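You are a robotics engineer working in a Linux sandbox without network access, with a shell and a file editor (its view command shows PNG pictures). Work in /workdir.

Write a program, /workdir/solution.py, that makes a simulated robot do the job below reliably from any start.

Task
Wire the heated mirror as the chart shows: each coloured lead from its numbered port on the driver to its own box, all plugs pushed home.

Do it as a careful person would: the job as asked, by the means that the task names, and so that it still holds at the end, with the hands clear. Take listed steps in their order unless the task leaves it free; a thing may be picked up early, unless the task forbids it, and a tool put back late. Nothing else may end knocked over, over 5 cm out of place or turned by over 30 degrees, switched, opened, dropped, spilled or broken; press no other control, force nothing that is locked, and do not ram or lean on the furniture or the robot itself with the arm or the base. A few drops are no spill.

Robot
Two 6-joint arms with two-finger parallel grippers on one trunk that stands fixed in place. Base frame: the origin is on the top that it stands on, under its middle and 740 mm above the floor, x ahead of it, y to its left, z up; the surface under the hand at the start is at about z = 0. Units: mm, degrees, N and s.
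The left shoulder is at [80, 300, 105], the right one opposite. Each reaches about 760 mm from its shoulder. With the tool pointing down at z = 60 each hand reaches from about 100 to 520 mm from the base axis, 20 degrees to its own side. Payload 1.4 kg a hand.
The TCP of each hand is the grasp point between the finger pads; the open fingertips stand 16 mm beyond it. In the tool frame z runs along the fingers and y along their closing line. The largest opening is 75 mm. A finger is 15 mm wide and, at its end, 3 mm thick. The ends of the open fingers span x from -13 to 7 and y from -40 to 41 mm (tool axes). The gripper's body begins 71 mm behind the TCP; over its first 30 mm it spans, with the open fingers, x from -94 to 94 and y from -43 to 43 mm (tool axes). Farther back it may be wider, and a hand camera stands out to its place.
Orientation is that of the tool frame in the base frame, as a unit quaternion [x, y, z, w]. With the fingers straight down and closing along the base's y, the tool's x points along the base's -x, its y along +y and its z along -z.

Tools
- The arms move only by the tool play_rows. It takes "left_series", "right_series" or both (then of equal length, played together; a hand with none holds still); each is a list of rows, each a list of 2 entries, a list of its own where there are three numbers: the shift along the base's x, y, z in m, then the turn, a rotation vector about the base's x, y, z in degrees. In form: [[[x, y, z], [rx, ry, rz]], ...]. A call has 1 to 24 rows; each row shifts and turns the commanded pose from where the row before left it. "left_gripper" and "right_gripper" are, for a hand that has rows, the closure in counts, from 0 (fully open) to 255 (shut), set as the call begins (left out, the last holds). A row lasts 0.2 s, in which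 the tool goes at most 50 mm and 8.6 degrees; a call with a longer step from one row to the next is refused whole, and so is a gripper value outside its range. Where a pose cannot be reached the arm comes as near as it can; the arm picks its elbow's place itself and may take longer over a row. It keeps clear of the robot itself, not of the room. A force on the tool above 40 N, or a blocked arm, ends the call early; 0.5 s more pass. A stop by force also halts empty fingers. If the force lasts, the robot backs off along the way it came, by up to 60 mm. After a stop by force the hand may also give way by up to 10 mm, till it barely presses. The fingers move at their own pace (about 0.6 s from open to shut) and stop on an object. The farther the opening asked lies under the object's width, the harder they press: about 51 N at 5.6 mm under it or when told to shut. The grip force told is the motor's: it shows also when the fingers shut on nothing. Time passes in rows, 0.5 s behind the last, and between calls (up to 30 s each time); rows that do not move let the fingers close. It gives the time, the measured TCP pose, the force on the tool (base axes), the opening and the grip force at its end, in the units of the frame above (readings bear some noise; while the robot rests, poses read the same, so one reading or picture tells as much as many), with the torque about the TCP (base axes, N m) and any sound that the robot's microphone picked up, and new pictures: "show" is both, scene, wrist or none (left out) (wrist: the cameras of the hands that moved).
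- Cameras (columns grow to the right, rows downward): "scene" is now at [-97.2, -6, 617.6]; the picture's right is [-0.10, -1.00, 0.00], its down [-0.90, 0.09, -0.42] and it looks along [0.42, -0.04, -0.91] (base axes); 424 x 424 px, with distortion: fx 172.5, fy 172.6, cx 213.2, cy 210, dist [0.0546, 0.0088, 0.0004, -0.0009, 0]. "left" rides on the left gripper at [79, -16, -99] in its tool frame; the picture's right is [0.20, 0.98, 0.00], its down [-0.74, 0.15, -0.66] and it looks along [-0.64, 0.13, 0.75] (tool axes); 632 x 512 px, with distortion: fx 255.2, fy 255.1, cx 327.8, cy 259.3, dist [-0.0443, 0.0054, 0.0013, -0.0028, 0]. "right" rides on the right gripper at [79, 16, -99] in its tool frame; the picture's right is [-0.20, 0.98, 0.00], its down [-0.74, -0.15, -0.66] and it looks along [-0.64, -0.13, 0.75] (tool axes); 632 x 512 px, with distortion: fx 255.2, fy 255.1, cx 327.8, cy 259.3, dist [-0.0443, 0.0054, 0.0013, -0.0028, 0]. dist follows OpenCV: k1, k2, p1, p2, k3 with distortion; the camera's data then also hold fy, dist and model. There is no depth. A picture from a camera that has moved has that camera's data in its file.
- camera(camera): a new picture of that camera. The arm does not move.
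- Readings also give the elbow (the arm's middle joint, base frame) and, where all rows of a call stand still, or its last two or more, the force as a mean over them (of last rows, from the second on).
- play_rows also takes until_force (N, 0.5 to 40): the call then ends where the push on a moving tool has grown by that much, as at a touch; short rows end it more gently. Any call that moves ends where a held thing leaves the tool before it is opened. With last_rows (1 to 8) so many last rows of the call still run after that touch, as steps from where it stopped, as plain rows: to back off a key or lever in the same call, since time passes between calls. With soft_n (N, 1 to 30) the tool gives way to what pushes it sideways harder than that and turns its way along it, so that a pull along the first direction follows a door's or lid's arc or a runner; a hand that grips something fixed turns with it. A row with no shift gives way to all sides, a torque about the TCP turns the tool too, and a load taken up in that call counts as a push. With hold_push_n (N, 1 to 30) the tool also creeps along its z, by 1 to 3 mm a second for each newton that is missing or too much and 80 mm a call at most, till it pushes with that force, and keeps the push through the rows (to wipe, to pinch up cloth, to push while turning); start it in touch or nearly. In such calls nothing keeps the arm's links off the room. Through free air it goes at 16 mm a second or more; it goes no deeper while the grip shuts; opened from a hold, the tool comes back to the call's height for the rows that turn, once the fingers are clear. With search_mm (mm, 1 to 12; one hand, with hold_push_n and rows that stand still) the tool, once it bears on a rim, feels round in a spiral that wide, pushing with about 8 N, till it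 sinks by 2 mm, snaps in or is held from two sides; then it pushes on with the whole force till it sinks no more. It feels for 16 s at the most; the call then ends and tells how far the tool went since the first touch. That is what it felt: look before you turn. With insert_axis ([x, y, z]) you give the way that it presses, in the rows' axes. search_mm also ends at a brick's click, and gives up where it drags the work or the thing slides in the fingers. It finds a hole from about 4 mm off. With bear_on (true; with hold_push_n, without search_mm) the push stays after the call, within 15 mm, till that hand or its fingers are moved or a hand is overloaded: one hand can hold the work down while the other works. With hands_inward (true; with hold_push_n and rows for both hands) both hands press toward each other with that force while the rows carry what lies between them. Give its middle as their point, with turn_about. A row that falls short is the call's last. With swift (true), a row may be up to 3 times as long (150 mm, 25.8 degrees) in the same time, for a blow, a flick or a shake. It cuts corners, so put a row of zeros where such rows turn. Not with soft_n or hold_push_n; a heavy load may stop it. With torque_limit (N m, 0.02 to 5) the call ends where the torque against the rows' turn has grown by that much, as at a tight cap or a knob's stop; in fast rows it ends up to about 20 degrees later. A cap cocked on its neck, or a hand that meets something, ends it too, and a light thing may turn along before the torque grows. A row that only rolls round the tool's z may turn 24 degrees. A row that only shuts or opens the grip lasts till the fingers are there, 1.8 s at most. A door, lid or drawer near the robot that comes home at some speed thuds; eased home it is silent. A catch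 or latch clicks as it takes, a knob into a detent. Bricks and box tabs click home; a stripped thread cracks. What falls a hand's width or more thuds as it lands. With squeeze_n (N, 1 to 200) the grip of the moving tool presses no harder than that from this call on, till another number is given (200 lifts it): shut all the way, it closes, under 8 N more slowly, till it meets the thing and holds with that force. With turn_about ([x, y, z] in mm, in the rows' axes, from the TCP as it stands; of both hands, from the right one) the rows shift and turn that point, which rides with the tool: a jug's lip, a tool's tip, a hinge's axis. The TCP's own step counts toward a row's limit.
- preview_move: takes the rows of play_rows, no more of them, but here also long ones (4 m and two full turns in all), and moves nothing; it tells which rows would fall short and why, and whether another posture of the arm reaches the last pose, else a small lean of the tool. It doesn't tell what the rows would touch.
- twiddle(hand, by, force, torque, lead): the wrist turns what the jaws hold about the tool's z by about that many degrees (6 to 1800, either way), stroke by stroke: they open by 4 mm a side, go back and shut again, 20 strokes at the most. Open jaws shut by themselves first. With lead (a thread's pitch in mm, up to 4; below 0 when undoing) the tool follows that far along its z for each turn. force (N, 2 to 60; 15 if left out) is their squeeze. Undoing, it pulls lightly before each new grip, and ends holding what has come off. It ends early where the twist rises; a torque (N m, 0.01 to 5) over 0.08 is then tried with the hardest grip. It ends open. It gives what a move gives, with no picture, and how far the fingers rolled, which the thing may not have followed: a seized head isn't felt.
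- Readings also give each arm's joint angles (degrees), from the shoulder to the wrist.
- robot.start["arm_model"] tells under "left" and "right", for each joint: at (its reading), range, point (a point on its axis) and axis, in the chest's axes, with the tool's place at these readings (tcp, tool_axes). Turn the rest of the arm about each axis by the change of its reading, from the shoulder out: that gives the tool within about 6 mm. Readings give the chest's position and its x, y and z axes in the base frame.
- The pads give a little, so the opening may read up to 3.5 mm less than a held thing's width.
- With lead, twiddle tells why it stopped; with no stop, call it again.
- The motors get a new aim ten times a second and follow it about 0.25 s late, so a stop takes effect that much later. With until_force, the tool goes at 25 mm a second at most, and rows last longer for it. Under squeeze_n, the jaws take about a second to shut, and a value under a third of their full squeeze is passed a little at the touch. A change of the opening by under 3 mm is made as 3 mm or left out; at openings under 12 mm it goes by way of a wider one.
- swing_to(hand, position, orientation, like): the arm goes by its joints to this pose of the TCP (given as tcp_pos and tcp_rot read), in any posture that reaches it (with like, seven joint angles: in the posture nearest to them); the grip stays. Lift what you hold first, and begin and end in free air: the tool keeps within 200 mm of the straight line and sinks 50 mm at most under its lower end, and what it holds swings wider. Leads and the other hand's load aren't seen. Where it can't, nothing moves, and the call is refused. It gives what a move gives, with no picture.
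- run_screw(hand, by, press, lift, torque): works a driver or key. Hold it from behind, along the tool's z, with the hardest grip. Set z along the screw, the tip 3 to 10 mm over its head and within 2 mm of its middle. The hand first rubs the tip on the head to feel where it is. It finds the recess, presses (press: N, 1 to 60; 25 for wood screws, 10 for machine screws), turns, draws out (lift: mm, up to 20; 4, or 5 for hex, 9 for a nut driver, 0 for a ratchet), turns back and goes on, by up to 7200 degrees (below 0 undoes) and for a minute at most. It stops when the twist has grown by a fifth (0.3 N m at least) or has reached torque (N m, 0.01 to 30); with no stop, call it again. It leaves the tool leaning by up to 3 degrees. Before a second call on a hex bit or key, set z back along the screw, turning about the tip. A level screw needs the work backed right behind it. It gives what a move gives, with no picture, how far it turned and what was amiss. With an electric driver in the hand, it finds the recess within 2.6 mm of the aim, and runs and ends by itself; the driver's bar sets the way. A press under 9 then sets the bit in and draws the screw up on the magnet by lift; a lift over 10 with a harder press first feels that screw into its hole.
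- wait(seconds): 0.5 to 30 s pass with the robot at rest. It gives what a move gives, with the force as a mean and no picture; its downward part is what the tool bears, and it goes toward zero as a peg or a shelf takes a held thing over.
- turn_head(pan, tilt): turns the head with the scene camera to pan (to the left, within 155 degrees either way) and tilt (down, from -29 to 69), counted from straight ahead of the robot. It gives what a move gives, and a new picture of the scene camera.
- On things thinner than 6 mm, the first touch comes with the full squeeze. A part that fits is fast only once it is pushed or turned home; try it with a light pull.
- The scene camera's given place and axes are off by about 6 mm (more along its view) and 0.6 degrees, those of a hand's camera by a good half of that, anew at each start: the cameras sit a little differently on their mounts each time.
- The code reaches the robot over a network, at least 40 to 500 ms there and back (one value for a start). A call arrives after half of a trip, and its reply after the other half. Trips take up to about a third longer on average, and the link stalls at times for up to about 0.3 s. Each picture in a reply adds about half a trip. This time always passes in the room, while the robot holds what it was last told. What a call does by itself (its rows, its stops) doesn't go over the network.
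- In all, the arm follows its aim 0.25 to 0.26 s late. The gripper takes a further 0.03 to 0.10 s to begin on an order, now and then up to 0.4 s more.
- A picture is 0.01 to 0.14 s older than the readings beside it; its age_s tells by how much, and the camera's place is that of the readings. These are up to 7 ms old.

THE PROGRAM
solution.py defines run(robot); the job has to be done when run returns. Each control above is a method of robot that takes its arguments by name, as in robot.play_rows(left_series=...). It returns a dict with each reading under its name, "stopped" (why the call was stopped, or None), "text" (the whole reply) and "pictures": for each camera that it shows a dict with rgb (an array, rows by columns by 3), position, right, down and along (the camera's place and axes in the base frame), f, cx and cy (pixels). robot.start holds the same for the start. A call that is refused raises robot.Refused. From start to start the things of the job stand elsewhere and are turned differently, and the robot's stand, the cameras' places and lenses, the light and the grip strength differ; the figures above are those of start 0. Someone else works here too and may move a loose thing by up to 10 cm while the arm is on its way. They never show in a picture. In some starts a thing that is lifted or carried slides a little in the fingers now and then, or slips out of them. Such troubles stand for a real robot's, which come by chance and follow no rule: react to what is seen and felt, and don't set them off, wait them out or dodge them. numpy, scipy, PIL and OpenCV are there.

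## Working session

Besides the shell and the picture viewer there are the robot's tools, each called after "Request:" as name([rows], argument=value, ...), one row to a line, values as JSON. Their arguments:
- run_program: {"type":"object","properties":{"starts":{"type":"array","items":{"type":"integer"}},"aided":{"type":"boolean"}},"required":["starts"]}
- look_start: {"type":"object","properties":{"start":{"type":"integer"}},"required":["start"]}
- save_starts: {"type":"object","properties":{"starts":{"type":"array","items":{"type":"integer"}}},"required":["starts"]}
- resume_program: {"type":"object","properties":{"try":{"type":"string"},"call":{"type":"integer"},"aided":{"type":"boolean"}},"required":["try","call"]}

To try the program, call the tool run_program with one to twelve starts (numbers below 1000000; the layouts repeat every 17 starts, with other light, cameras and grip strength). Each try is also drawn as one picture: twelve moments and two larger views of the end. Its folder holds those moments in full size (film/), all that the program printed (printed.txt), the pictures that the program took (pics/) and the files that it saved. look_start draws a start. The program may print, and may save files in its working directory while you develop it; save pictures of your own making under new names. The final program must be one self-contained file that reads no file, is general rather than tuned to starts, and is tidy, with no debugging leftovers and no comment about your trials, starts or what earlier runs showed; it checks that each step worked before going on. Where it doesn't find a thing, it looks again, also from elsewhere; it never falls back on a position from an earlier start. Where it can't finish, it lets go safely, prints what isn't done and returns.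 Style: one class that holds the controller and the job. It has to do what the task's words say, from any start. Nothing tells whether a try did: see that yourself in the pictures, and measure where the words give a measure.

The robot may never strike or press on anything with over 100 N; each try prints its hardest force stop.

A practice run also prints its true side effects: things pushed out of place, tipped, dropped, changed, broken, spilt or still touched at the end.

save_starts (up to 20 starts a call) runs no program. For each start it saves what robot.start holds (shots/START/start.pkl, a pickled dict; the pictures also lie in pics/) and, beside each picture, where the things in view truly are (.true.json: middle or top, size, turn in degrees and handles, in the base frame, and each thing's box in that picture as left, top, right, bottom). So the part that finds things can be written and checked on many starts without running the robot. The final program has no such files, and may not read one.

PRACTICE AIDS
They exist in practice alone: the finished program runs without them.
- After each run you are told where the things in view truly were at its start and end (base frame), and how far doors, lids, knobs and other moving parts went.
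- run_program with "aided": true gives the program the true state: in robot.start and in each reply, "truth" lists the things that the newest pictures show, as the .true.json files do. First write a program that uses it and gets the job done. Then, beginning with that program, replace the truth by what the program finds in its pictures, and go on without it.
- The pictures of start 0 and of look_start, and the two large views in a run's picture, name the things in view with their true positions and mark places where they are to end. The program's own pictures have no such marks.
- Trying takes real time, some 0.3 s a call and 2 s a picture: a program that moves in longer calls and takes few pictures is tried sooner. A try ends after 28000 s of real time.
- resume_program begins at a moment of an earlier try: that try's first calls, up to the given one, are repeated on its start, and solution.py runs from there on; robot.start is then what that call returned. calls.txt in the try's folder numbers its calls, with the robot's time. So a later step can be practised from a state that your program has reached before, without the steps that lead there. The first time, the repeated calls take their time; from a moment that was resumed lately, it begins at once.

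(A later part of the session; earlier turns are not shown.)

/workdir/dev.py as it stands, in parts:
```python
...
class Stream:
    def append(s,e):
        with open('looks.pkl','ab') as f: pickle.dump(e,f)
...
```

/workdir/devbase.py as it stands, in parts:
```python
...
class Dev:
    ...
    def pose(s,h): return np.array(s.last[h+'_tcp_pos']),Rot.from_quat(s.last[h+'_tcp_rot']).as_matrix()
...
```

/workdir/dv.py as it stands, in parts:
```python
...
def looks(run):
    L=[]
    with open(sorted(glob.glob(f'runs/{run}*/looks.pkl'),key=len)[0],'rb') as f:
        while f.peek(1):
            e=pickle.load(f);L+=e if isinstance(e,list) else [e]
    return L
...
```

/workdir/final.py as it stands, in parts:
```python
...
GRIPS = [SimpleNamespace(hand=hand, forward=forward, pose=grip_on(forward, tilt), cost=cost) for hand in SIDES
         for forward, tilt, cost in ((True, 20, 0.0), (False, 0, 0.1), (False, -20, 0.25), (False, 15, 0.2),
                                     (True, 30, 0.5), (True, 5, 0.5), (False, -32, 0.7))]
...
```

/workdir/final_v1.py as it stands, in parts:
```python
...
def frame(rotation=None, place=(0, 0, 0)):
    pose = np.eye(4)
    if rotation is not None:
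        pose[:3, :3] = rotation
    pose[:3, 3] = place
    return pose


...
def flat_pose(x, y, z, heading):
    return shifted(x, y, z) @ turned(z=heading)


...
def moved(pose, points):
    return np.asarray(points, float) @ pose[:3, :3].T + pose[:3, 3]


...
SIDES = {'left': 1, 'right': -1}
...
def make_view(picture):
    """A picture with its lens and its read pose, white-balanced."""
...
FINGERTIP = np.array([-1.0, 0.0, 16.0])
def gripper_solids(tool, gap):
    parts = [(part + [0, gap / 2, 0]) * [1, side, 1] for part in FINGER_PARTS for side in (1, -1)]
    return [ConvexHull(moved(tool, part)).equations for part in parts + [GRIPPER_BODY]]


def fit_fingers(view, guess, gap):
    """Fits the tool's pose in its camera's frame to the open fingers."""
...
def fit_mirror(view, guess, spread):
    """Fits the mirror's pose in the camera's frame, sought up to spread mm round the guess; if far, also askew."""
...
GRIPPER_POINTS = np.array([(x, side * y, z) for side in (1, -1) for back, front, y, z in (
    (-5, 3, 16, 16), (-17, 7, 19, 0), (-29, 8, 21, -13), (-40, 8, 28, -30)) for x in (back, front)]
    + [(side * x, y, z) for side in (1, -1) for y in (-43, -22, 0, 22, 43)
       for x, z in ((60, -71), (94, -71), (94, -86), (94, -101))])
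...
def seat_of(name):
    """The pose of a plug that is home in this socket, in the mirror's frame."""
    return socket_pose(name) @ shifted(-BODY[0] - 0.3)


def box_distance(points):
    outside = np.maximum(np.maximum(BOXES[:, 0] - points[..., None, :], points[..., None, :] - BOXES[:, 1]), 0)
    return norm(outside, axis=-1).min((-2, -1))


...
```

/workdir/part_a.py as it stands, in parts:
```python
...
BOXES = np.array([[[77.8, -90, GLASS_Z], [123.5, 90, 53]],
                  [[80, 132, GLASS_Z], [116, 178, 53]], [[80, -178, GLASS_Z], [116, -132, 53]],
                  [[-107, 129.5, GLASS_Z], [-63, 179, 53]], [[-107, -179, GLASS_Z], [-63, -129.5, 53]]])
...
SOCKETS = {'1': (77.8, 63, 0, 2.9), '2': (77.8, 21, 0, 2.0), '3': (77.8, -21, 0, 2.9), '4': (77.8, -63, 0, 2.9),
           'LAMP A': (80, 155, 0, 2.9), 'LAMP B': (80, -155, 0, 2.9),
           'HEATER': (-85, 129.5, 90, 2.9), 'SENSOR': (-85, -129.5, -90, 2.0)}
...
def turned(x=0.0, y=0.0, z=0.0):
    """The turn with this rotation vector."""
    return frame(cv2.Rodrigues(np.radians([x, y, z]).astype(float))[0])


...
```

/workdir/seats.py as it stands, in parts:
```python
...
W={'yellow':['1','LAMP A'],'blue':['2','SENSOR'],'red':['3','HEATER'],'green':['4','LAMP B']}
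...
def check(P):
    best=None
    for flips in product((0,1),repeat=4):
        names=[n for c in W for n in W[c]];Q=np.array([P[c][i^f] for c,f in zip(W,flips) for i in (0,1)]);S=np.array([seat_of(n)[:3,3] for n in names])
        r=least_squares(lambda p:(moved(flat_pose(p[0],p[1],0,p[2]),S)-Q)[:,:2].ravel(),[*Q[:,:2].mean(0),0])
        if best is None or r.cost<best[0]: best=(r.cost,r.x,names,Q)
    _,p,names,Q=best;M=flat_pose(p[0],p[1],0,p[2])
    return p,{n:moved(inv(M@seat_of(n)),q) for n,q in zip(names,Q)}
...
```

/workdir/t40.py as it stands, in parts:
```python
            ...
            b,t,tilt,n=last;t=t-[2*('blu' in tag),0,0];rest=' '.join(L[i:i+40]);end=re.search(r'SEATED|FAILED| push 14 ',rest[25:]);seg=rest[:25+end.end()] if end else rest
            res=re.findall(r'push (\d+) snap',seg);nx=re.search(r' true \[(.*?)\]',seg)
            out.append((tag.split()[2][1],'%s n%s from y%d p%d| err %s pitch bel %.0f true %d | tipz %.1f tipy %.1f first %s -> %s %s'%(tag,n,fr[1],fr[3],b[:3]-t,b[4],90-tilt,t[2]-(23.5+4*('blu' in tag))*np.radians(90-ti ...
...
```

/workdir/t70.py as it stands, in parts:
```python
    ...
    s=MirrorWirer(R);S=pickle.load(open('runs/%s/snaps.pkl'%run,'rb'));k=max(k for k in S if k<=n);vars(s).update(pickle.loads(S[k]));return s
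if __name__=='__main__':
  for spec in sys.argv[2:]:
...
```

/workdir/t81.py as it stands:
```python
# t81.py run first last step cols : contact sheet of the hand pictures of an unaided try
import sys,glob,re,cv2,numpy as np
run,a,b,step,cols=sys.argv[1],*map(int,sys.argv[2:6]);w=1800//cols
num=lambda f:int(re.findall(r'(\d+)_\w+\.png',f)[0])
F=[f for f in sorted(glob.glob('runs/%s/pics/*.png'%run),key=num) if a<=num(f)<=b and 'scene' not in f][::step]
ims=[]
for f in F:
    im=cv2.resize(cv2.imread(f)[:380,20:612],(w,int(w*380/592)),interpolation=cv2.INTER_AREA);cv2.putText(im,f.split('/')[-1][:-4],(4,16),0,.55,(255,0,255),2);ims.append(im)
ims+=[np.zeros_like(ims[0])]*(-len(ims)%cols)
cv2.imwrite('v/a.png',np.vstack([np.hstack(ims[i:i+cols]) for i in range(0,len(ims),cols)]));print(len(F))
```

```bash
cd /workdir && cut -c1-170 runs/042_start42/trace.txt | grep -v "look " | head -70; echo; grep -n -A32 "INSERT red.* 3 " runs/040_start42/trace.txt | grep -v "look " | cut -c1-170
```

```text
701 1244 INSPECT
705 1256    depth green LAMP B -1.1
707 1259    depth blue SENSOR 0.1
709 1262    depth green 4 0.3
711 1264    depth red 3 2.7
713 1266    depth red 3 3.0
715 1268    depth red 3 2.6
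717 1270    depth blue 2 -0.7
719 1273    depth yellow 1 -1.0
721 1276    depth red HEATER -1.1
723 1278    depth yellow LAMP A -1.1
723 1278 ADVANCE red 3
723 1278  plan red 3 from [ 61.5 -21.    0. ] [1.1 1.7 1.3 inf 1.6 inf 1.7 1.2 inf inf inf 1.2 1.2 inf] 0 END lean -20
737 1310 SETBACK something keeps the fingers from the red plug
739 1318 ADVANCE red 3
739 1318  plan red 3 from [ 61.5 -21.   -0. ] [1.8 1.7 1.3 inf 1.6 inf 1.7 1.2 inf inf inf 1.2 1.2 inf] 12 END lean 0
752 1338   took right 12 gap 12.2 calls 9 REGRIP [-7.5  0.  -5.2]
752 1338 INSERT red right 12 3 lean 0 mirror [ 319.9 -167.5    7. ] [(324, -174, 27, -85.0, 0)]
757 1350    braced left [ 10.  120.1  14.2] tilt 30 calls 5
759 1355    push 14   
760 1355    at [-1.9  0.5 -0.   0.5  0.2 -0. ] true [-3.1 -0.3  1. ] 91 held none  
762 1362    push 20   
763 1362    at [-1.8  0.4 -0.1  0.6  0.2  0. ] true [-3.1 -0.3  1. ] 91 held none  
765 1365 STOP stopped in row 11 (right hand): the force on the tool passed its limit at 40 N (the readings are from after the stop); the commanded pose is now the measure
765 1365    push 26   
766 1365    at [-0.9  0.7 -1.   0.7 -3.1 -0.5] true [-2.1 -0.4  0. ] 94 held none  
766 1365 SEATED 3 [ 320.  -167.6    7. ]
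770 1376 INSPECT
772 1378    depth green LAMP B -1.0
774 1381    depth blue SENSOR -0.7
776 1384    depth green 4 0.5
778 1386    depth red 3 2.2
780 1388    depth red 3 2.9
782 1390    depth red 3 2.2
784 1393    depth blue 2 -0.5
786 1395    depth yellow 1 -1.0
788 1398    depth red HEATER -0.8
790 1401    depth yellow LAMP A -0.8
790 1401 ADVANCE red 3
790 1401  plan red 3 from [ 61.5 -21.    0. ] [1.1 1.7 1.3 inf 1.6 inf 1.7 1.2 inf inf inf 1.2 1.7 inf] 0 END lean -20
805 1434   took left 0 gap 12.0 calls 9 REGRIP [-4.   0.  -4.5]
805 1434 INSERT red left 0 3 lean -20 mirror [ 321.2 -168.6    7.1] [(324, -174, 27, -85.0, 0)]
809 1441    braced right [   9.2 -161.7   13.2] tilt 12 calls 4
811 1447    push 14   
812 1447    at [ -2.6   0.7  -0.4 -20.4  -2.3   1. ] true [-2.2 -1.4 -1. ] 94 held [-2.5 -0.3  1.3 -5.8]  
814 1453    push 20   
815 1453    at [ -0.5   0.8  -0.5 -20.3  -2.3   1.1] true [-0.1 -0.6  0. ] 94 held [-2.6 -0.3  1.1 -5.5]  
817 1459    push 26   
818 1459    at [ -0.3   0.9   0.1 -20.1  -3.2   1.2] true [-0.1 -0.6  0. ] 93 held [-2.8 -0.3  1.  -2.5]  
818 1459 SEATED 3 [ 320.5 -169.5    7. ]
821 1466 INSPECT
825 1479    depth green LAMP B -1.3
827 1482    depth blue SENSOR 0.1
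829 1484    depth green 4 0.4
831 1487    depth red 3 -0.2
833 1489    depth blue 2 -0.5
835 1491    depth yellow 1 -1.0
837 1494    depth red HEATER -1.0
839 1497    depth yellow LAMP A -0.9
839 1497 SETBACK None
840 1503 END 8 real 415 s cpu 32

393:587 1051 INSERT red right 7 3 lean 0 mirror [ 316.  -164.6    6. ] [(321, -173, 27, -86.0, 0)]
394-595 1061    haul ok 7 maxlag 5
396-596 1061    at [-36.7  -1.2  39.1   0.2   1.3   0.5] true [-41.9   0.4  44. ] 85 held [-2.5 -1.   2.5  1.3]  
398-598 1063    at [-31.4  -0.5   2.2  -0.3  -0.4  -0.4] true [-37.9   0.2   7. ] 86 held [-0.6 -0.7  1.4 -1.2]  
400-600 1064    at [-26.2   1.6   0.5  -0.1  -0.3   0.1] true [-32.8   1.8   5. ] 85 held [-0.4 -0.7  1.2 -1.2]  
402-605 1076    braced left [ 13.8 152.9  17.8] tilt 17 calls 5
404-607 1077    at [-14.9  -0.1   1.   -0.1  -0.5   0. ] true [-20.9  -0.    6. ] 86 held [-0.3 -0.7  1.1 -1.8]  
406-609 1079    at [-12.3   0.7   1.2  -0.1  -0.5  -0. ] true [-18.8   0.8   6. ] 86 held [-0.3 -0.6  1.2 -2.1]  
407-612 1086    push 14   
409-613 1086    at [-6.  -0.5  1.  -0.6  0.  -0.3] true [-11.9  -0.7   5. ] 85 held [-0.3 -0.7  1.3 -1.8]  
410-615 1093    push 20   
412-616 1093    at [-6.1 -1.   1.1 -0.6  0.1 -0.3] true [-11.9  -0.7   5. ] 85 held [-0.1 -0.7  1.1 -2. ]  
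413-618 1099 HEARD snap
414-618 1099    push 26 snap  
415-618 1099 SEATED 3 [ 316.1 -165.5    6. ]
416-622 1108 ADVANCE red HEATER
417-628 1112  endings HEATER [inf 4.5 inf 0.5 inf inf inf 2.3 9.6 6.8 inf 5.5 5.8 5.5] [  0 -30   0 -10   0   0   0 -42  30  30   0 -30 -42 -10] calls 6
419-630 1118   seek red calls 2 [-113.4 -374.5   13.4   -0.  -100.9] [(242, -556, 15, -6.0, 90)]
420-630 1118  plan red HEATER from [-113.4 -374.5 -100.9] [inf inf inf inf inf inf inf 4.7 inf inf inf 5.7 5.7 inf] 7 [-80.  15. 120.]
422-632 1126    plug [ 243.4 -549.7   14.2    0.    -3.   -94.9] [(242, -556, 15, -6.0, 90)]
423-632 1126  plan red HEATER from [-112.9 -375.  -100.9] [inf inf inf inf inf inf inf 5.4 inf inf inf 5.7 5.7 inf] 7 [-80.  15. 120.]
425-634 1133    plug [ 243.9 -550.3   15.     0.    -3.4  -94.7] [(242, -556, 15, -6.0, 90)]
--
448:671 1201 INSERT red left 3 HEATER lean -10 mirror [ 317.6 -168.1    6.7] [(324, -175, 27, -85.0, 0)]
449-677 1208    haul ok 5 maxlag 8
451-678 1208    at [-33.2  -0.9  34.7  -9.1  -1.1  -0.1] true [-32.6  -0.9  35. ] 90 held [-0.3  0.1 -1.1 -2. ]  
453-680 1210    at [-33.3  -0.5   1.  -10.5  -0.2   0.2] true [-33.6  -0.8   1. ] 89 held [ 1.5  0.3 -0.1 -1.7]  
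455-682 1212    at [-26.5   1.9   2.2 -10.3   0.   -0.2] true [-25.3   1.5   2. ] 89 held [-0.5  0.  -1.1 -3.4]  
457-686 1219    braced right [ -29.7 -119.9   12.1] tilt 0 calls 4
459-688 1221    at [-17.3   0.8   1.  -10.3   0.1   0. ] true [-16.4   0.7   1. ] 89 held [ 0.5  0.2 -0.5  2.8]  
461-690 1222    at [-13.4  -1.    2.4 -10.1   0.4  -0. ] true [-12.5  -0.6   2. ] 89 held [ 0.7 -0.  -0.2 -5. ]  
463-692 1224    at [-12.3  -0.8   1.  -10.2   0.2   0. ] true [-11.5  -0.7   1. ] 89 held [-0.1 -0.3 -0.8 -4.3]  
464-695 1232    push 14   
466-696 1232    at [-3.9 -0.3  1.6 -9.6  0.6 -0.3] true [-2.3  0.5  1. ] 89 held none  
467-698 1238 HEARD snap
468-698 1238    push 20 snap  
469-698 1238 SEATED HEATER [ 318.1 -167.7    6.8]
470-701 1244 INSPECT
472-705 1256    depth green LAMP B -1.2
474-707 1259    depth blue SENSOR -0.5
476-709 1262    depth green 4 0.4
478-711 1264    depth red 3 2.8
480-713 1266    depth blue 2 -0.7
```

```bash
cd /workdir && grep -n -A32 "INSERT blue.* 2 " runs/043_start74/trace.txt | grep -v "look " | cut -c1-170; grep -A60 INSPECT runs/043_start74/trace.txt | grep -v "look " | cut -c1-170; cat seats.py; cat t74.py
```

```text
392:576  904 INSERT blue left 0 2 lean -20 mirror [237.1  -9.9 -10.4] [(242, -6, 27, -100.0, 0)]
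393-584  913    haul ok 7 maxlag 7
395-585  913    at [-39.6   1.5  39.1 -20.4   5.5  -2.5] true [-39.1   1.6  41. ] 84 held [-0.4  0.1  0.6  4.3]  
397-587  915    at [-35.5   0.7   2.9 -20.2   0.8   0. ] true [-34.9   1.3   4. ] 90 held [-0.7  0.1  0.9  6. ]  
399-589  916    at [-32.4  -0.7  -0.3 -20.1   1.2  -0.6] true [-32.6  -0.3   1. ] 90 held [-0.4  0.4  0.9  6.5]  
401-593  925    braced right [  12.3 -158.9   15.7] tilt 1 calls 4
403-595  926    at [-21.1  -0.    1.8 -20.1   0.8  -0.4] true [-20.5  -0.2   3. ] 90 held [-0.3  0.5  0.9  6.1]  
405-597  927    at [-16.9   0.4   1.3 -20.4   0.9  -0.7] true [-16.5   0.5   3. ] 90 held [-0.8  0.4  1.2  5.3]  
406-600  934    push 14   
408-601  934    at [ -2.8  -0.1  -0.3 -20.2   0.9  -0.3] true [-2.2 -0.   1. ] 90 held [-0.5  0.4  1.2  4.7]  
409-603  940    push 20   
411-604  940    at [ -2.2  -0.1  -0.1 -20.    1.1  -0.2] true [-2.2 -0.   1. ] 90 held [-0.5  0.4  1.2  5. ]  
412-606  946 HEARD snap
413-606  946    push 26 snap  
414-606  946 SEATED 2 [237.3 -10.  -10.3]
415-609  953 ADVANCE blue SENSOR
416-635  958  endings SENSOR [ 6.5  inf  inf  inf  2.4 10.4  inf  inf  6.3  inf  5.5  inf  inf  inf] [ 42   0   0   0  30  42   0   0  42   0 -30   0   0   0] calls 26
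418-637  967   seek blue calls 2 [-97.3 380.3  12.8  -1.4  96.8] [(212, 384, 15, 178.0, 90)]
419-637  967  plan blue SENSOR from [-97.3 380.3  96.8] [7.  4.6 4.9 inf 5.9 8.  5.8 inf inf inf inf inf inf inf] 1 [ -50.   15. -120.]
421-639  976    plug [210.7 380.7  14.8   0.   -3.7  87. ] [(212, 384, 15, 178.0, 90)]
422-639  976  plan blue SENSOR from [-95.6 379.4  97.2] [7.  5.2 4.8 inf 5.9 8.  5.7 inf inf inf inf inf inf inf] 2 [ -50.   15. -120.]
424-641  982    plug [211.  379.7  14.3  -0.   -1.4  86.8] [(212, 384, 15, 178.0, 90)]
797 1211 INSPECT
801 1223    depth green LAMP B 1.4
803 1225    depth green LAMP B 1.0
805 1227    depth green LAMP B 0.9
807 1230    depth blue SENSOR 2.6
809 1232    depth blue SENSOR -0.1
811 1234    depth blue SENSOR 0.1
813 1236    depth green 4 0.6
815 1238    depth red 3 -0.2
817 1240    depth blue 2 0.6
819 1242    depth yellow 1 -1.0
823 1254    depth red HEATER -0.4
825 1257    depth yellow LAMP A -0.7
825 1257 SETBACK None
826 1262 END 8 real 3417 s cpu 245
# seats.py: reads "truly, at the end" lines on stdin; fits the mirror to the plugs; prints each plug's offset from its seat
import re,sys
exec(open('part_a.py').read()+open('part_b.py').read())
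W={'yellow':['1','LAMP A'],'blue':['2','SENSOR'],'red':['3','HEATER'],'green':['4','LAMP B']}
from scipy.optimize import least_squares
def check(P):
    best=None
    for flips in product((0,1),repeat=4):
        names=[n for c in W for n in W[c]];Q=np.array([P[c][i^f] for c,f in zip(W,flips) for i in (0,1)]);S=np.array([seat_of(n)[:3,3] for n in names])
        r=least_squares(lambda p:(moved(flat_pose(p[0],p[1],0,p[2]),S)-Q)[:,:2].ravel(),[*Q[:,:2].mean(0),0])
        if best is None or r.cost<best[0]: best=(r.cost,r.x,names,Q)
    _,p,names,Q=best;M=flat_pose(p[0],p[1],0,p[2])
    return p,{n:moved(inv(M@seat_of(n)),q) for n,q in zip(names,Q)}
for l in sys.stdin:
    if not l.strip(): continue
    tag,rest=l.split(':',1);v=np.array([float(x) for x in rest.split()]).reshape(4,2,3);p,E=check(dict(zip(W,v)))
    print(tag,np.round(p,1),'along',[round(float(e[0]),1) for e in E.values()],'max across %.1f'%max(norm(e[1:]) for e in E.values()))
# true seat offsets at the end of complete runs, against what the inspection read
import sys,glob,pickle,re,os
src=open('seats.py').read();exec(src[:src.index('for l in sys.stdin')])
def stream(p):
    with open(p,'rb') as f:
        while True:
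            try: yield pickle.load(f)
            except EOFError: return
for r in sorted(sum([glob.glob('runs/%s_*'%a) for a in sys.argv[1:]],[])):
    tr=open(r+'/trace.txt').read()
    if 'END 8' not in tr or 'INSPECT' not in tr: continue
    n0=int(re.findall(r'(\d+) +\d+ INSPECT',tr)[-1]);P={}
    for e in stream(r+'/looks.pkl'):
        if e['n']>=n0 and 'truth' in e:
            for n in SOCKETS:
                c=[k for k in W if n in W[k]][0]
                for t in e['truth']:
                    if t['name']==c+' plug' and norm(np.array(t['centre'])-(e['mirror']@seat_of(n))[:3,3])<25: P[n]=t['centre']
    if len(P)<8: print(r,'only',len(P));continue
    p,E=check({c:[P[n] for n in W[c]] for c in W})
    read={m[0]:m[1] for m in re.findall(r'depth \w+ (.+?) (-?[\d.]+|None)\n',tr[tr.rindex('INSPECT'):])}
    print(r[5:],' '.join('%5.1f/%-4s'%(-(E[n][0]-(2 if n in W['blue'] else 0)),read.get(n,'?')) for n in E))
```

```bash
cd /workdir && cat > t84.py <<'EOF'
# t84.py run mx my mh socket first last : tool pose against the seat for pictures taken near it
import sys,glob,json,re
exec(open('final_v1.py').read())
from PIL import Image
np.set_printoptions(precision=1,suppress=True)
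run,mx,my,mh,n,a,b=sys.argv[1],*map(float,sys.argv[2:5]),sys.argv[5],int(sys.argv[6]),int(sys.argv[7])
num=lambda f:int(re.findall(r'(\d+)_\w+\.png',f)[0])
def load(f):
    pic=json.load(open(f[:-3]+'json'));pic['rgb']=np.array(Image.open(f).convert('RGB'));return make_view(pic)
ALL=sorted(glob.glob('runs/%s/pics/*.png'%run),key=num)
TIC={}
for h,s in SIDES.items():
    ax=Rotation.from_matrix(np.array([[0.2*s,.98,0],[-.74,.15*s,-.66],[-.64,.13*s,.75]]).T).as_matrix()
    f=[f for f in ALL if h in f and num(f)>3][0];fit=fit_fingers(load(f),inv(frame(ax,(79,-16*s,-99))),0.0);TIC[h]=fit.pose;print(h,f,fit.share)
M=flat_pose(mx,my,0,mh)
for f in ALL:
    if not a<=num(f)<=b or 'scene' in f: continue
    h='left' if 'left' in f else 'right';v=load(f)
    tip=moved(inv(M@seat_of(n))@v.pose@TIC[h],FINGERTIP)
    if norm(tip)>90: continue
    v.blinds=gripper_solids(TIC[h],12)
    fit=fit_mirror(v,inv(v.pose)@M,39);T=inv(seat_of(n))@inv(fit.pose)@TIC[h]
    print(num(f),h,'%d %.2f'%(fit.good,fit.share),'tip',moved(T,FINGERTIP),'z',np.round(T[:3,2],2),'x',np.round(T[:3,0]*100),'clear %.1f'%box_distance(moved(seat_of(n)@T,GRIPPER_POINTS)))
EOF
python3 t84.py 045_start235 320.7 -200 4.5 "LAMP B" 0 1200; tail -3 runs/045_start235/calls.txt
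```

```text
left runs/045_start235/pics/010_left.png 0.1327159643134835
right runs/045_start235/pics/018_right.png 0.07064362366587662
0 right 127 0.82 tip [17.  48.1 77.4] z [-0.  0. -1.] x [-99.  14.   2.] clear 57.6
207 right 155 0.84 tip [-14.6  85.6   4.7] z [ 0.4  0.  -0.9] x [-93.   1. -36.] clear 18.2
211 right 139 0.82 tip [-6.  85.4  4.9] z [ 0.3  0.  -0.9] x [-94.   0. -35.] clear 10.0
272 right 165 0.63 tip [-75.5  26.1  -1.5] z [-0. -0. -1.] x [-11. -99.   0.] clear 32.4
296 right 136 0.88 tip [-30.1  -4.9  41.8] z [ 0.1 -0.  -1. ] x [-100.   -0.   -8.] clear 46.0
298 right 107 0.86 tip [-31.4  -7.8   6.4] z [ 0.1  0.  -1. ] x [-100.    1.   -7.] clear 26.1
300 right 84 0.86 tip [-24.8  -8.6   1.3] z [ 0.1 -0.  -1. ] x [-100.    1.   -6.] clear 17.5
308 right 73 0.85 tip [-12.2  -6.4   3.6] z [ 0.1 -0.  -1. ] x [-100.    1.   -7.] clear 11.6
310 right 67 0.84 tip [-8.3 -6.4  3.5] z [ 0.1 -0.  -1. ] x [-100.    1.   -7.] clear 7.6
314 right 58 0.83 tip [-0.1 -6.4  4.1] z [ 0.1 -0.  -1. ] x [-100.    1.   -8.] clear 1.2
317 right 59 0.83 tip [-0.1 -6.5  4. ] z [ 0.1 -0.  -1. ] x [-100.    1.   -8.] clear 1.2
905 right 44 0.72 tip [ 2.7 -8.6 55.8] z [ 0.3 -0.  -0.9] x [-94.   1. -34.] clear 37.6
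907 right 45 0.72 tip [ 2.5 -8.5 55.6] z [ 0.3 -0.  -0.9] x [-94.   1. -34.] clear 37.5
909 right 39 0.68 tip [-4.3 -8.4 56.5] z [ 0.5 -0.  -0.9] x [-86.   0. -51.] clear 41.0
911 right 38 0.67 tip [-4.6 -8.5 56.4] z [ 0.5 -0.  -0.9] x [-86.   1. -51.] clear 41.0
913 right 47 0.74 tip [-0.2 -6.2 57.8] z [ 0.4  0.  -0.9] x [-93.   1. -36.] clear 40.5
915 right 47 0.74 tip [-0.6 -6.6 57.1] z [ 0.4  0.  -0.9] x [-93.   1. -36.] clear 39.9
917 right 72 0.82 tip [ 3.2 -6.9 53.3] z [ 0.1  0.  -1. ] x [-100.    1.   -9.] clear 34.3
919 right 62 0.81 tip [ 0.9 -5.1 24. ] z [ 0.1  0.  -1. ] x [-100.    1.   -9.] clear 10.3
921 right 53 0.79 tip [ 0.1 -6.2  3.6] z [ 0.1  0.  -1. ] x [-100.    0.   -9.] clear 1.0
931 right 53 0.81 tip [-0.4 -6.5  3.5] z [ 0.1 -0.  -1. ] x [-100.    0.   -8.] clear 0.5
934 right 54 0.81 tip [-0.3 -6.6  3.5] z [ 0.1 -0.  -1. ] x [-100.    0.   -8.] clear 0.5
937 right 52 0.82 tip [-0.  -6.4  3.1] z [ 0.1 -0.  -1. ] x [-100.    1.  -10.] clear 0.5
964 right 50 0.70 tip [-0.8 -7.9 52.1] z [ 0.3 -0.  -0.9] x [-94.   1. -34.] clear 35.3
966 right 52 0.74 tip [-0.7 -7.9 52. ] z [ 0.3 -0.  -0.9] x [-94.   1. -33.] clear 35.2
968 right 33 0.58 tip [-5.4 -3.  67. ] z [ 0.5 -0.  -0.9] x [-88.   1. -48.] clear 50.2
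970 right 34 0.58 tip [-5.8 -2.7 67.4] z [ 0.5 -0.  -0.9] x [-88.   1. -48.] clear 50.7
972 right 46 0.73 tip [ 0.3 -6.6 57.3] z [ 0.4  0.  -0.9] x [-93.   1. -36.] clear 39.8
974 right 47 0.74 tip [ 0.3 -6.5 57.2] z [ 0.4  0.  -0.9] x [-93.   1. -36.] clear 39.7
976 right 33 0.54 tip [-4.9 -2.1 62.6] z [ 0.5 -0.  -0.9] x [-88.   0. -48.] clear 46.0
978 right 38 0.68 tip [-2.6 -7.1 56.1] z [ 0.5 -0.  -0.9] x [-86.   0. -50.] clear 39.6
980 right 49 0.74 tip [-1.8 -7.6 57.2] z [ 0.3  0.  -0.9] x [-94.   1. -35.] clear 40.4
982 right 48 0.74 tip [-1.9 -7.6 57.1] z [ 0.3  0.  -0.9] x [-94.   1. -35.] clear 40.2
984 right 68 0.78 tip [ 3.4 -7.3 55.7] z [ 0.1  0.  -1. ] x [-100.    0.  -10.] clear 36.6
986 right 62 0.80 tip [-1.1 -5.6 20.4] z [ 0.1 -0.  -1. ] x [-100.    0.   -8.] clear 11.4
988 right 52 0.79 tip [ 0.9 -6.3  4.5] z [ 0.1  0.  -1. ] x [-100.    1.   -8.] clear 1.8
998 right 54 0.83 tip [ 0.7 -6.5  4.9] z [ 0.1 -0.  -1. ] x [-100.    1.   -8.] clear 2.0
1001 right 54 0.83 tip [ 0.7 -6.5  4.9] z [ 0.1 -0.  -1. ] x [-100.    1.   -7.] clear 1.9
1004 right 54 0.81 tip [ 0.6 -6.3  4.4] z [ 0.1 -0.  -1. ] x [-100.    2.   -9.] clear 1.7
1030 right 43 0.58 tip [  0.1 -11.3  57.7] z [ 0.3  0.1 -0.9] x [-94.  -0. -33.] clear 39.7
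1032 right 49 0.73 tip [-0.1 -6.9 57.7] z [ 0.3 -0.  -0.9] x [-94.   0. -34.] clear 40.4
1034 right 34 0.55 tip [-4.5 -3.2 65.2] z [ 0.5 -0.  -0.9] x [-88.   1. -48.] clear 48.3
1036 right 34 0.55 tip [-4.7 -2.9 65.6] z [ 0.5 -0.  -0.9] x [-88.   1. -48.] clear 48.7
1038 right 48 0.74 tip [-2.1 -7.5 56.5] z [ 0.3  0.  -0.9] x [-94.   1. -35.] clear 39.7
1040 right 48 0.73 tip [-2.1 -7.5 56.3] z [ 0.3  0.  -0.9] x [-94.   1. -35.] clear 39.6
1042 right 36 0.53 tip [-6.7 -2.2 62.9] z [ 0.5 -0.  -0.9] x [-88.   1. -48.] clear 47.2
1044 right 38 0.66 tip [-3.8 -7.9 55.5] z [ 0.5 -0.  -0.9] x [-86.   0. -51.] clear 39.6
1046 right 43 0.61 tip [-1.9 -6.7 57. ] z [ 0.3  0.  -0.9] x [-94.   1. -35.] clear 40.1
1048 right 50 0.75 tip [-1.7 -6.3 56.8] z [ 0.3  0.  -0.9] x [-94.   1. -35.] clear 39.9
1050 right 35 0.56 tip [-5.  -2.  61.7] z [ 0.5 -0.  -0.9] x [-88.   0. -48.] clear 45.4
1052 right 33 0.55 tip [-5.1 -2.  61.5] z [ 0.5 -0.  -0.9] x [-88.   0. -48.] clear 45.3
1054 right 72 0.79 tip [ 0.7 -7.9 56.6] z [ 0.1  0.  -1. ] x [-99.   1. -10.] clear 38.1
1056 right 59 0.80 tip [ 0.5 -7.7 21.9] z [ 0.1  0.  -1. ] x [-100.    1.   -8.] clear 10.0
1058 right 53 0.78 tip [ 0.4 -5.7  4. ] z [ 0.1 -0.  -1. ] x [-100.    0.   -9.] clear 1.3
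1068 right 52 0.81 tip [-0.3 -6.4  3.5] z [ 0.1 -0.  -1. ] x [-100.    1.   -9.] clear 0.4
1071 right 53 0.80 tip [-0.3 -6.4  3.6] z [ 0.1 -0.  -1. ] x [-100.    0.   -9.] clear 0.4
1074 right 56 0.80 tip [-0.9 -6.3  5.4] z [-0. -0. -1.] x [-100.    1.    0.] clear 0.8
1034 2252.8 s play_rows
1035 2253.2 s camera
1036 2259.0 s play_rows
```

```bash
cd /workdir && grep -n -A22 "^FINGER" part_a.py | head -80; sed -i 's/(79,-16\*s,-99))),0.0)/(79,-16*s,-99))),75.0)/' t84.py && python3 t84.py 045_start235 320.7 -200 4.5 "LAMP B" 290 940
```

```text
379:FINGER_OUTLINE = np.array([(-29.8, 0.6, -15), (-17.1, -0.2, 0), (-7.4, 0, 11), (-4.3, 0, 14.1), (2.1, 0, 14.8),
380-                           (6.1, 2.5, 12.9), (6.4, 4.6, 0), (6.5, 6.8, -13), (6.9, 13.6, -30)])
381:FINGER_WAIST = [(-29, 0.2, -13), (-29, 7.5, -13), (10, 0.2, -13), (10, 7.5, -13)]
382:FINGER_PARTS = [np.array(FINGER_WAIST + [(-6, 0.2, 16.5), (-6, 3, 16.5), (6.5, 0.2, 16), (6.5, 3, 16)]),
383-                np.array(FINGER_WAIST + [(-50, 0.2, -60), (-50, 27, -60), (12, 0.2, -60), (12, 27, -60)])]
384-GRIPPER_BODY = box_corners((-200, -46, -200), (12, 46, -64))
385:FINGERTIP = np.array([-1.0, 0.0, 16.0])
386-
387-
388-def gripper_solids(tool, gap):
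389-    parts = [(part + [0, gap / 2, 0]) * [1, side, 1] for part in FINGER_PARTS for side in (1, -1)]
390-    return [ConvexHull(moved(tool, part)).equations for part in parts + [GRIPPER_BODY]]
391-
392-
393-def fit_fingers(view, guess, gap):
394-    """Fits the tool's pose in its camera's frame to the open fingers."""
395-    rows = []
396-    for side in (1, -1):
397-        points = (FINGER_OUTLINE + [0, gap / 2, 0]) * [1, side, 1]
398-        risings = [(-1, -side, 0.3)] * 3 + [(0, 0, 1)] + [(0, side, 0.2)] * 4
399-        for start, end, rising, count in zip(points, points[1:], risings, (10, 10, 5, 3, 3, 8, 6, 10)):
400-            rows += edge_samples(start, end, rising, 0, count)
401-    image, doubt = 0.7 * np.log(view.rgb.max(2) + 10), np.array([7, 7, 7, 0.35, 0.35, 0.35])
402-    fits = [fit_outline(view, image, np.array(rows), shifted(*offset) @ guess, (9, 6, 4, 3, 2), doubt, guess)
403-            for offset in product((-5, 0, 5), (-5, 0, 5), range(-18, 19, 6))]
404-    return max(fits, key=lambda fit: fit.good)
405-
406-
407-# ---------------------------------------------------------------- the mirror
left runs/045_start235/pics/010_left.png 0.90264760908106
right runs/045_start235/pics/018_right.png 0.8664394814289564
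296 right 135 0.92 tip [-37.    1.5  34.4] z [ 0.1 -0.  -1. ] x [-100.   -0.   -8.] clear 48.3
298 right 103 0.92 tip [-38.4  -1.3  -0.9] z [ 0.1 -0.  -1. ] x [-100.    0.   -6.] clear 28.2
300 right 81 0.92 tip [-31.7  -2.1  -6.1] z [ 0.1 -0.  -1. ] x [-100.    1.   -6.] clear 20.1
308 right 74 0.91 tip [-19.   0.  -4.] z [ 0.1 -0.  -1. ] x [-100.    1.   -7.] clear 9.8
310 right 69 0.85 tip [-15.1   0.2  -4. ] z [ 0.1 -0.  -1. ] x [-100.    1.   -7.] clear 7.4
314 right 56 0.82 tip [-6.9  0.1 -3.4] z [ 0.1 -0.  -1. ] x [-100.    1.   -7.] clear 6.2
317 right 56 0.84 tip [-6.9 -0.1 -3.4] z [ 0.1 -0.  -1. ] x [-100.    1.   -8.] clear 6.4
905 right 36 0.58 tip [-2.6 -3.1 47.1] z [ 0.3  0.  -0.9] x [-94.   1. -34.] clear 31.3
907 right 36 0.57 tip [-3.  -4.3 47. ] z [ 0.3  0.  -0.9] x [-94.   1. -34.] clear 31.1
909 right 35 0.51 tip [-10.5   3.5  54.2] z [ 0.5 -0.  -0.9] x [-88.   0. -48.] clear 41.4
911 right 37 0.53 tip [-10.6   4.   54.4] z [ 0.5 -0.  -0.9] x [-88.   0. -48.] clear 41.6
913 right 46 0.74 tip [-4.8  0.5 48.9] z [ 0.4  0.  -0.9] x [-93.   1. -36.] clear 33.9
915 right 47 0.75 tip [-5.1 -0.1 48.1] z [ 0.3  0.  -0.9] x [-94.   1. -35.] clear 33.3
917 right 70 0.82 tip [-3.6 -0.3 45.9] z [ 0.1  0.  -1. ] x [-100.    1.   -9.] clear 29.7
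919 right 60 0.83 tip [-5.9  1.5 16.6] z [ 0.1  0.  -1. ] x [-100.    1.   -9.] clear 15.0
921 right 53 0.87 tip [-6.7  0.3 -3.8] z [ 0.1 -0.  -1. ] x [-100.    0.   -8.] clear 6.4
931 right 52 0.83 tip [-7.3 -0.1 -3.9] z [ 0.1 -0.  -1. ] x [-100.    0.   -8.] clear 6.9
934 right 52 0.83 tip [-7.2 -0.1 -3.9] z [ 0.1 -0.  -1. ] x [-100.    0.   -8.] clear 6.8
937 right 51 0.83 tip [-6.7  0.1 -4.4] z [ 0.1 -0.  -1. ] x [-100.    1.  -10.] clear 6.3
```

```bash
cd /workdir && cat > t85.py <<'EOF'
# true shortfall at the end against the fingers' clearance from the box at home
import sys,glob,pickle,re,os
src=open('seats.py').read();exec(src[:src.index('for l in sys.stdin')])
def stream(p):
    with open(p,'rb') as f:
        while True:
            try: yield pickle.load(f)
            except EOFError: return
zs=np.arange(15,-40,-1.);back=np.interp(-zs,[-14.8,-14.1,-11,0,15,40],[-2,-4.3,-7.4,-17.1,-29.8,-48])
EDGE=np.array([(x,y,z) for z,b in zip(zs,back) for x in (b,6.7) for y in (-6,6)]+[(x,s*y,z) for z,b in zip(zs,back) for x,y in ((b,9),(6.7,6+np.interp(-z,[-14.8,0,13,30],[2,4.6,6.8,13.6]))) for s in (1,-1)])
def signed(P):
    d=np.maximum(BOXES[:,0]-P[:,None],P[:,None]-BOXES[:,1]);return (norm(np.maximum(d,0),axis=-1)+np.minimum(d.max(-1),0)).min()
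if __name__=='__main__':
  for g in GRIPS[:7]: print(g.forward,[round(signed(moved(seat_of('3')@turned(x=l)@g.pose,EDGE)),1) for l in (0,10,20,30,42)],[round(float(box_distance(moved(seat_of('3')@turned(x=l)@g.pose,GRIPPER_POINTS))),1) for l in (0,10,20,30,42)])
  out=[]
  for r in sorted(sum([glob.glob('runs/%s_*'%a) for a in sys.argv[1:]],[])):
    tr=open(r+'/trace.txt').read()
    if 'END 8' not in tr or 'INSPECT' not in tr: continue
    n0=int(re.findall(r'(\d+) +\d+ INSPECT',tr)[0]);P={};L=[]
    for e in stream(r+'/looks.pkl'):
        e.pop('pic');L.append(e)
        if e['n']>=n0 and 'truth' in e:
            for n in SOCKETS:
                c=[k for k in W if n in W[k]][0]
                for t in e['truth']:
                    if t['name']==c+' plug' and norm(np.array(t['centre'])-(e['mirror']@seat_of(n))[:3,3])<25: P[n]=t['centre']
    if len(P)<8: continue
    p,E=check({c:[P[n] for n in W[c]] for c in W})
    for m in re.finditer(r'(\d+) +\d+ SEATED (.+?) \[',tr):
        k,n=int(m[1]),m[2];e=[e for e in L if e['n']<=k and e.get('held') and e['hand']==e['held']['hand']][-1];h=e['held']
        seg=tr[tr.rfind('INSERT',0,m.start()):m.start()];pushes=re.findall(r'push (\d+)',seg)
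        rd=[float(x) for x in re.findall(r'depth \w+ %s (-?[\d.]+)\n'%n,tr[tr.index('INSPECT'):])]
        out.append((r[5:],n,h['move'].index%7,h['move'].lean,signed(moved(seat_of(n)@turned(x=h['move'].lean)@inv(h['pose']),EDGE)),-(E[n][0]-{'2':2,'SENSOR':2,'HEATER':.8,'LAMP B':-1}.get(n,0)),rd[:1],pushes))
  for o in sorted(out,key=lambda o:o[4]):
    if o[4]<4 or o[5]>0.8 or len(o[7])>3: print(*o[:4],'clear %.1f short %.1f'%o[4:6],*o[6:])
  from collections import Counter
  print(sorted(Counter((o[2],abs(o[3])) for o in out).items()))
EOF
python3 t85.py 039 040 043
```

```text
True [np.float64(7.3), np.float64(6.6), np.float64(5.7), np.float64(4.3), np.float64(2.1)] [9.2, 8.7, 4.2, 2.4, 0.1]
False [np.float64(11.1), np.float64(11.1), np.float64(11.1), np.float64(11.1), np.float64(11.1)] [10.8, 9.8, 9.8, 9.8, 9.8]
False [np.float64(11.9), np.float64(11.9), np.float64(11.9), np.float64(11.9), np.float64(11.9)] [15.0, 15.0, 15.0, 15.0, 15.0]
False [np.float64(4.2), np.float64(3.5), np.float64(2.4), np.float64(0.8), np.float64(-1.6)] [2.9, 2.6, 2.6, 0.0, 0.0]
True [np.float64(12.2), np.float64(11.9), np.float64(11.4), np.float64(10.7), np.float64(9.5)] [12.9, 12.9, 10.6, 9.1, 8.3]
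True [np.float64(-0.4), np.float64(-1.1), np.float64(-1.9), np.float64(-3.4), np.float64(-5.7)] [4.3, 3.0, 0.0, 0.0, 0.0]
False [np.float64(12.8), np.float64(12.8), np.float64(12.8), np.float64(12.8), np.float64(12.8)] [15.4, 15.4, 15.4, 15.4, 15.4]
043_start77 SENSOR 3 10 clear -1.9 short 0.0 [-0.6] ['14', '16', '16', '16', '24']
039_start35 LAMP B 5 0 clear -1.5 short 0.5 [-0.2] ['14', '20']
039_start39 LAMP A 5 -20 clear -1.0 short 1.1 [-0.1] ['14', '20', '26']
039_start18 LAMP B 5 0 clear -1.0 short 0.0 [-1.0] ['14']
039_start45 LAMP B 5 0 clear -0.8 short 0.3 [-1.0] ['14', '20']
043_start69 HEATER 3 -10 clear -0.7 short 0.7 [-0.1] ['14']
043_start74 LAMP B 5 0 clear 0.1 short 0.2 [1.4] ['14']
039_start37 LAMP B 5 0 clear 0.1 short 0.4 [-0.0] ['14', '20', '26']
043_start84 HEATER 3 30 clear 0.6 short 0.1 [-0.2] ['14', '20']
039_start35 SENSOR 3 -20 clear 0.9 short -0.5 [-0.3] ['14', '20']
039_start39 SENSOR 3 -20 clear 1.1 short -0.1 [-0.3] ['14']
040_start67 SENSOR 3 10 clear 1.2 short 0.2 [-0.8] ['14', '20', '26']
039_start18 HEATER 3 -10 clear 1.3 short 0.0 [-0.2] ['14']
040_start42 LAMP A 5 0 clear 1.4 short 0.0 [-0.9] ['14']
040_start39 HEATER 3 -10 clear 1.5 short 0.2 [-0.8] ['14', '20']
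040_start67 HEATER 3 30 clear 1.6 short 0.0 [-0.6] ['14']
043_start84 SENSOR 3 10 clear 2.2 short 0.1 [-0.7] ['14', '20', '26']
040_start53 SENSOR 3 -30 clear 2.2 short -0.4 [0.4] ['14', '20']
039_start18 SENSOR 3 -20 clear 2.2 short 0.1 [-0.6] ['14']
040_start39 SENSOR 3 -10 clear 2.2 short -0.2 [0.1] ['14', '20', '26']
043_start74 LAMP A 0 0 clear 2.3 short -0.1 [-0.7] ['14', '20']
040_start51 SENSOR 3 -30 clear 2.4 short 0.4 [0.4] ['14', '20', '26']
039_start45 HEATER 3 -10 clear 2.4 short 0.2 [-0.9] ['14']
043_start73 SENSOR 3 -10 clear 2.5 short 0.0 [-0.1] ['14', '16', '22', '30']
043_start82 LAMP A 5 0 clear 2.5 short 0.5 [-0.6] ['14', '20']
040_start64 HEATER 3 30 clear 2.6 short -0.3 [-0.4] ['14', '20']
043_start80 HEATER 3 30 clear 2.6 short 0.3 [-0.1] ['14', '20']
040_start45 HEATER 3 -10 clear 2.6 short 0.0 [-1.0] ['14', '20']
043_start69 SENSOR 3 -20 clear 2.6 short 0.5 [-0.2] ['14', '20']
043_start78 SENSOR 3 -20 clear 2.7 short 0.1 [0.8] ['14', '20', '26', '16', '22']
043_start74 HEATER 3 20 clear 2.7 short -0.3 [-0.4] ['14', '20']
040_start64 SENSOR 3 10 clear 2.7 short -0.8 [1.1] ['14', '20']
040_start42 HEATER 3 -10 clear 3.0 short -0.4 [-0.8] ['14', '20']
040_start63 HEATER 3 30 clear 3.3 short 0.3 [0.1] ['14', '20']
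039_start40 HEATER 3 20 clear 3.3 short 1.4 [4.0] ['14', '20', '26', '16', '22', '30', '16', '24', '33']
043_start83 SENSOR 3 -10 clear 3.3 short 0.1 [0.9] ['14', '20', '26']
040_start55 SENSOR 3 10 clear 3.4 short -0.5 [-0.9] ['14', '20', '26']
043_start69 4 0 -20 clear 3.9 short -0.1 [-0.7] ['14', '20']
040_start60 HEATER 3 20 clear 3.9 short -0.1 [0.1] ['14', '20']
039_start18 LAMP A 0 -10 clear 4.1 short 1.0 [0.2] ['14', '20']
039_start44 SENSOR 3 -20 clear 4.2 short 2.1 [2.7] ['14', '20', '26', '16', '22', '30', '16', '24', '33', '16', '24', '33', '16', '28']
043_start82 HEATER 3 -10 clear 4.4 short 0.7 [-0.2] ['14', '20', '26', '16', '22']
043_start76 HEATER 3 -10 clear 4.7 short -0.1 [-0.6] ['14', '16', '22', '30']
040_start65 HEATER 0 -42 clear 5.1 short 0.9 [0.8] ['14', '20', '26', '16', '22']
043_start80 4 0 -20 clear 5.6 short 0.9 [-0.8] ['14', '20', '26']
040_start42 3 0 0 clear 6.0 short 3.2 [2.8] ['14', '20', '26']
043_start78 LAMP A 0 0 clear 6.6 short 0.9 [0.7] ['14', '16', '22', '30', '16', '24']
043_start69 LAMP A 0 0 clear 6.6 short 0.8 [-1.1] ['14', '20']
043_start83 4 0 -20 clear 6.9 short 0.9 [-0.4] ['14', '20', '26']
039_start39 LAMP B 0 0 clear 6.9 short -0.1 [-0.8] ['14', '16', '22', '16', '24']
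040_start55 2 0 0 clear 7.1 short 1.1 [0.3] ['14', '20']
040_start65 3 0 0 clear 7.4 short 1.6 [0.3] ['14', '20', '26']
040_start60 LAMP A 0 0 clear 8.3 short 0.4 [-0.8] ['14', '20', '26', '16', '22']
040_start42 4 0 0 clear 8.3 short 1.2 [0.4] ['14', '20']
043_start71 3 0 0 clear 9.0 short 1.4 [0.4] ['14']
040_start60 3 0 10 clear 9.2 short 1.4 [0.7] ['14', '20']
040_start60 LAMP B 0 0 clear 9.3 short -0.7 [-1.0] ['14', '20', '26', '16', '22', '30', '16', '24', '33']
043_start74 2 0 -20 clear 9.9 short 1.2 [0.6] ['14', '20', '26']
043_start74 SENSOR 4 30 clear 9.9 short -0.3 [2.6] ['14', '20', '26', '16', '22', '30', '16', '24', '33', '16', '24', '33', '16', '28']
040_start53 4 0 -20 clear 11.2 short 0.9 [-0.4] ['14', '20', '26']
043_start76 3 0 0 clear 11.7 short 0.9 [-0.4] ['14', '20', '26']
039_start44 HEATER 4 -30 clear 12.6 short 1.0 [1.3] ['14', '20']
[((0, np.int64(0)), 96), ((0, np.int64(10)), 31), ((0, np.int64(20)), 41), ((0, np.int64(30)), 2), ((0, np.int64(42)), 2), ((1, np.int64(0)), 11), ((1, np.int64(10)), 4), ((1, np.int64(20)), 1), ((1, np.int64(30)), 2), ((2, np.int64(0)), 3), ((3, np.int64(10)), 18), ((3, np.int64(20)), 10), ((3, np.int64(30)), 7), ((4, np.int64(20)), 1), ((4, np.int64(30)), 3), ((5, np.int64(0)), 7), ((5, np.int64(20)), 1)]
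```

```bash
cd /workdir && python3 t81.py 045_start230 785 945 1 7; awk '$1>=770 && $1<=920' runs/045_start230/calls.txt | awk '{printf "%s:%s:%s ", $1,$2,substr($4,1,4)}' | fold -w 200; echo; grep -h -A1 STOP runs/0[34]*/trace.txt | grep -o "push [0-9]*" | sort | uniq -c; grep -h -o "push [0-9]*" runs/039*/trace.txt runs/04*/trace.txt | sort | uniq -c;  grep -h -o "push [0-9]* snap" runs/039*/trace.txt runs/04*/trace.txt | sort | uniq -c
```

```text
39
770:1440.9:came 771:1442.6:play 772:1442.8:prev 773:1444.1:play 774:1445.3:play 775:1446.6:play 776:1447.7:play 777:1447.9:came 778:1449.5:play 779:1449.7:came 780:1450.8:play 781:1451.0:came 782:1451
.7:prev 783:1455.4:play 784:1455.5:came 785:1458.2:play 786:1459.4:play 787:1459.6:came 788:1461.1:play 789:1464.4:play 790:1464.5:prev 791:1465.8:play 792:1467.1:play 793:1468.3:play 794:1469.6:play 
795:1470.9:play 796:1471.8:play 797:1471.9:came 798:1474.3:play 799:1474.4:came 800:1476.4:play 801:1478.7:play 802:1480.0:play 803:1485.5:play 804:1487.9:play 805:1492.6:play 806:1492.8:came 807:1497
.5:play 808:1498.7:turn 809:1504.3:play 810:1505.6:play 811:1505.8:came 812:1516.2:play 813:1521.7:play 814:1525.0:play 815:1525.1:came 816:1531.2:play 817:1531.3:came 818:1532.9:play 819:1533.1:came 
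820:1534.7:play 821:1535.9:play 822:1536.1:prev 823:1537.4:play 824:1538.7:play 825:1540.0:play 826:1541.2:play 827:1542.5:play 828:1543.8:play 829:1545.0:play 830:1546.3:play 831:1547.6:play 832:1548
.5:play 833:1548.7:came 834:1550.7:play 835:1551.9:play 836:1557.4:play 837:1559.7:play 838:1564.0:play 839:1564.2:came 840:1573.2:play 841:1578.7:play 842:1583.5:play 843:1583.7:came 844:1589.3:play 
845:1589.5:came 846:1591.0:play 847:1591.2:came 848:1592.4:play 849:1592.6:came 850:1594.0:play 851:1595.2:play 852:1600.7:play 853:1603.0:play 854:1608.1:play 855:1608.3:came 856:1618.7:play 857:1624
.2:play 858:1629.2:play 859:1629.3:came 860:1635.3:play 861:1635.5:came 862:1637.1:play 863:1637.2:came 864:1638.4:play 865:1638.6:came 866:1640.0:play 867:1641.3:play 868:1646.8:play 869:1649.5:play 
870:1654.5:play 871:1654.7:came 872:1664.1:play 873:1669.6:play 874:1674.3:play 875:1674.4:came 876:1679.9:play 877:1680.0:came 878:1681.7:play 879:1681.9:came 880:1683.1:play 881:1683.2:came 882:1684
.6:play 883:1685.9:play 884:1691.4:play 885:1693.7:play 886:1698.8:play 887:1698.9:came 888:1704.5:play 889:1705.7:turn 890:1710.9:play 891:1711.0:came 892:1714.4:play 893:1714.6:came 894:1717.1:play 
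895:1717.3:came 896:1719.3:play 897:1719.5:came 898:1721.7:play 899:1721.9:came 900:1724.3:play 901:1724.4:came 902:1727.1:play 903:1727.3:came 904:1729.7:play 905:1729.8:came 906:1734.1:play 907:1734
.3:came 908:1736.7:play 909:1736.9:came 910:1740.0:play 911:1745.5:play 912:1746.3:play 913:1746.5:came 914:1749.0:play 915:1749.2:came 916:1754.8:play 917:1756.5:play 918:1756.7:came 919:1759.2:play 
920:1759.3:came 
      1 push 22
      5 push 26
      3 push 30
      3 push 33
    278 push 14
     44 push 16
    167 push 20
     17 push 22
     11 push 24
     62 push 26
      2 push 28
      9 push 30
      8 push 33
     92 push 14 snap
      5 push 16 snap
    105 push 20 snap
      7 push 22 snap
      3 push 24 snap
     49 push 26 snap
      2 push 28 snap
      2 push 30 snap
      2 push 33 snap
```

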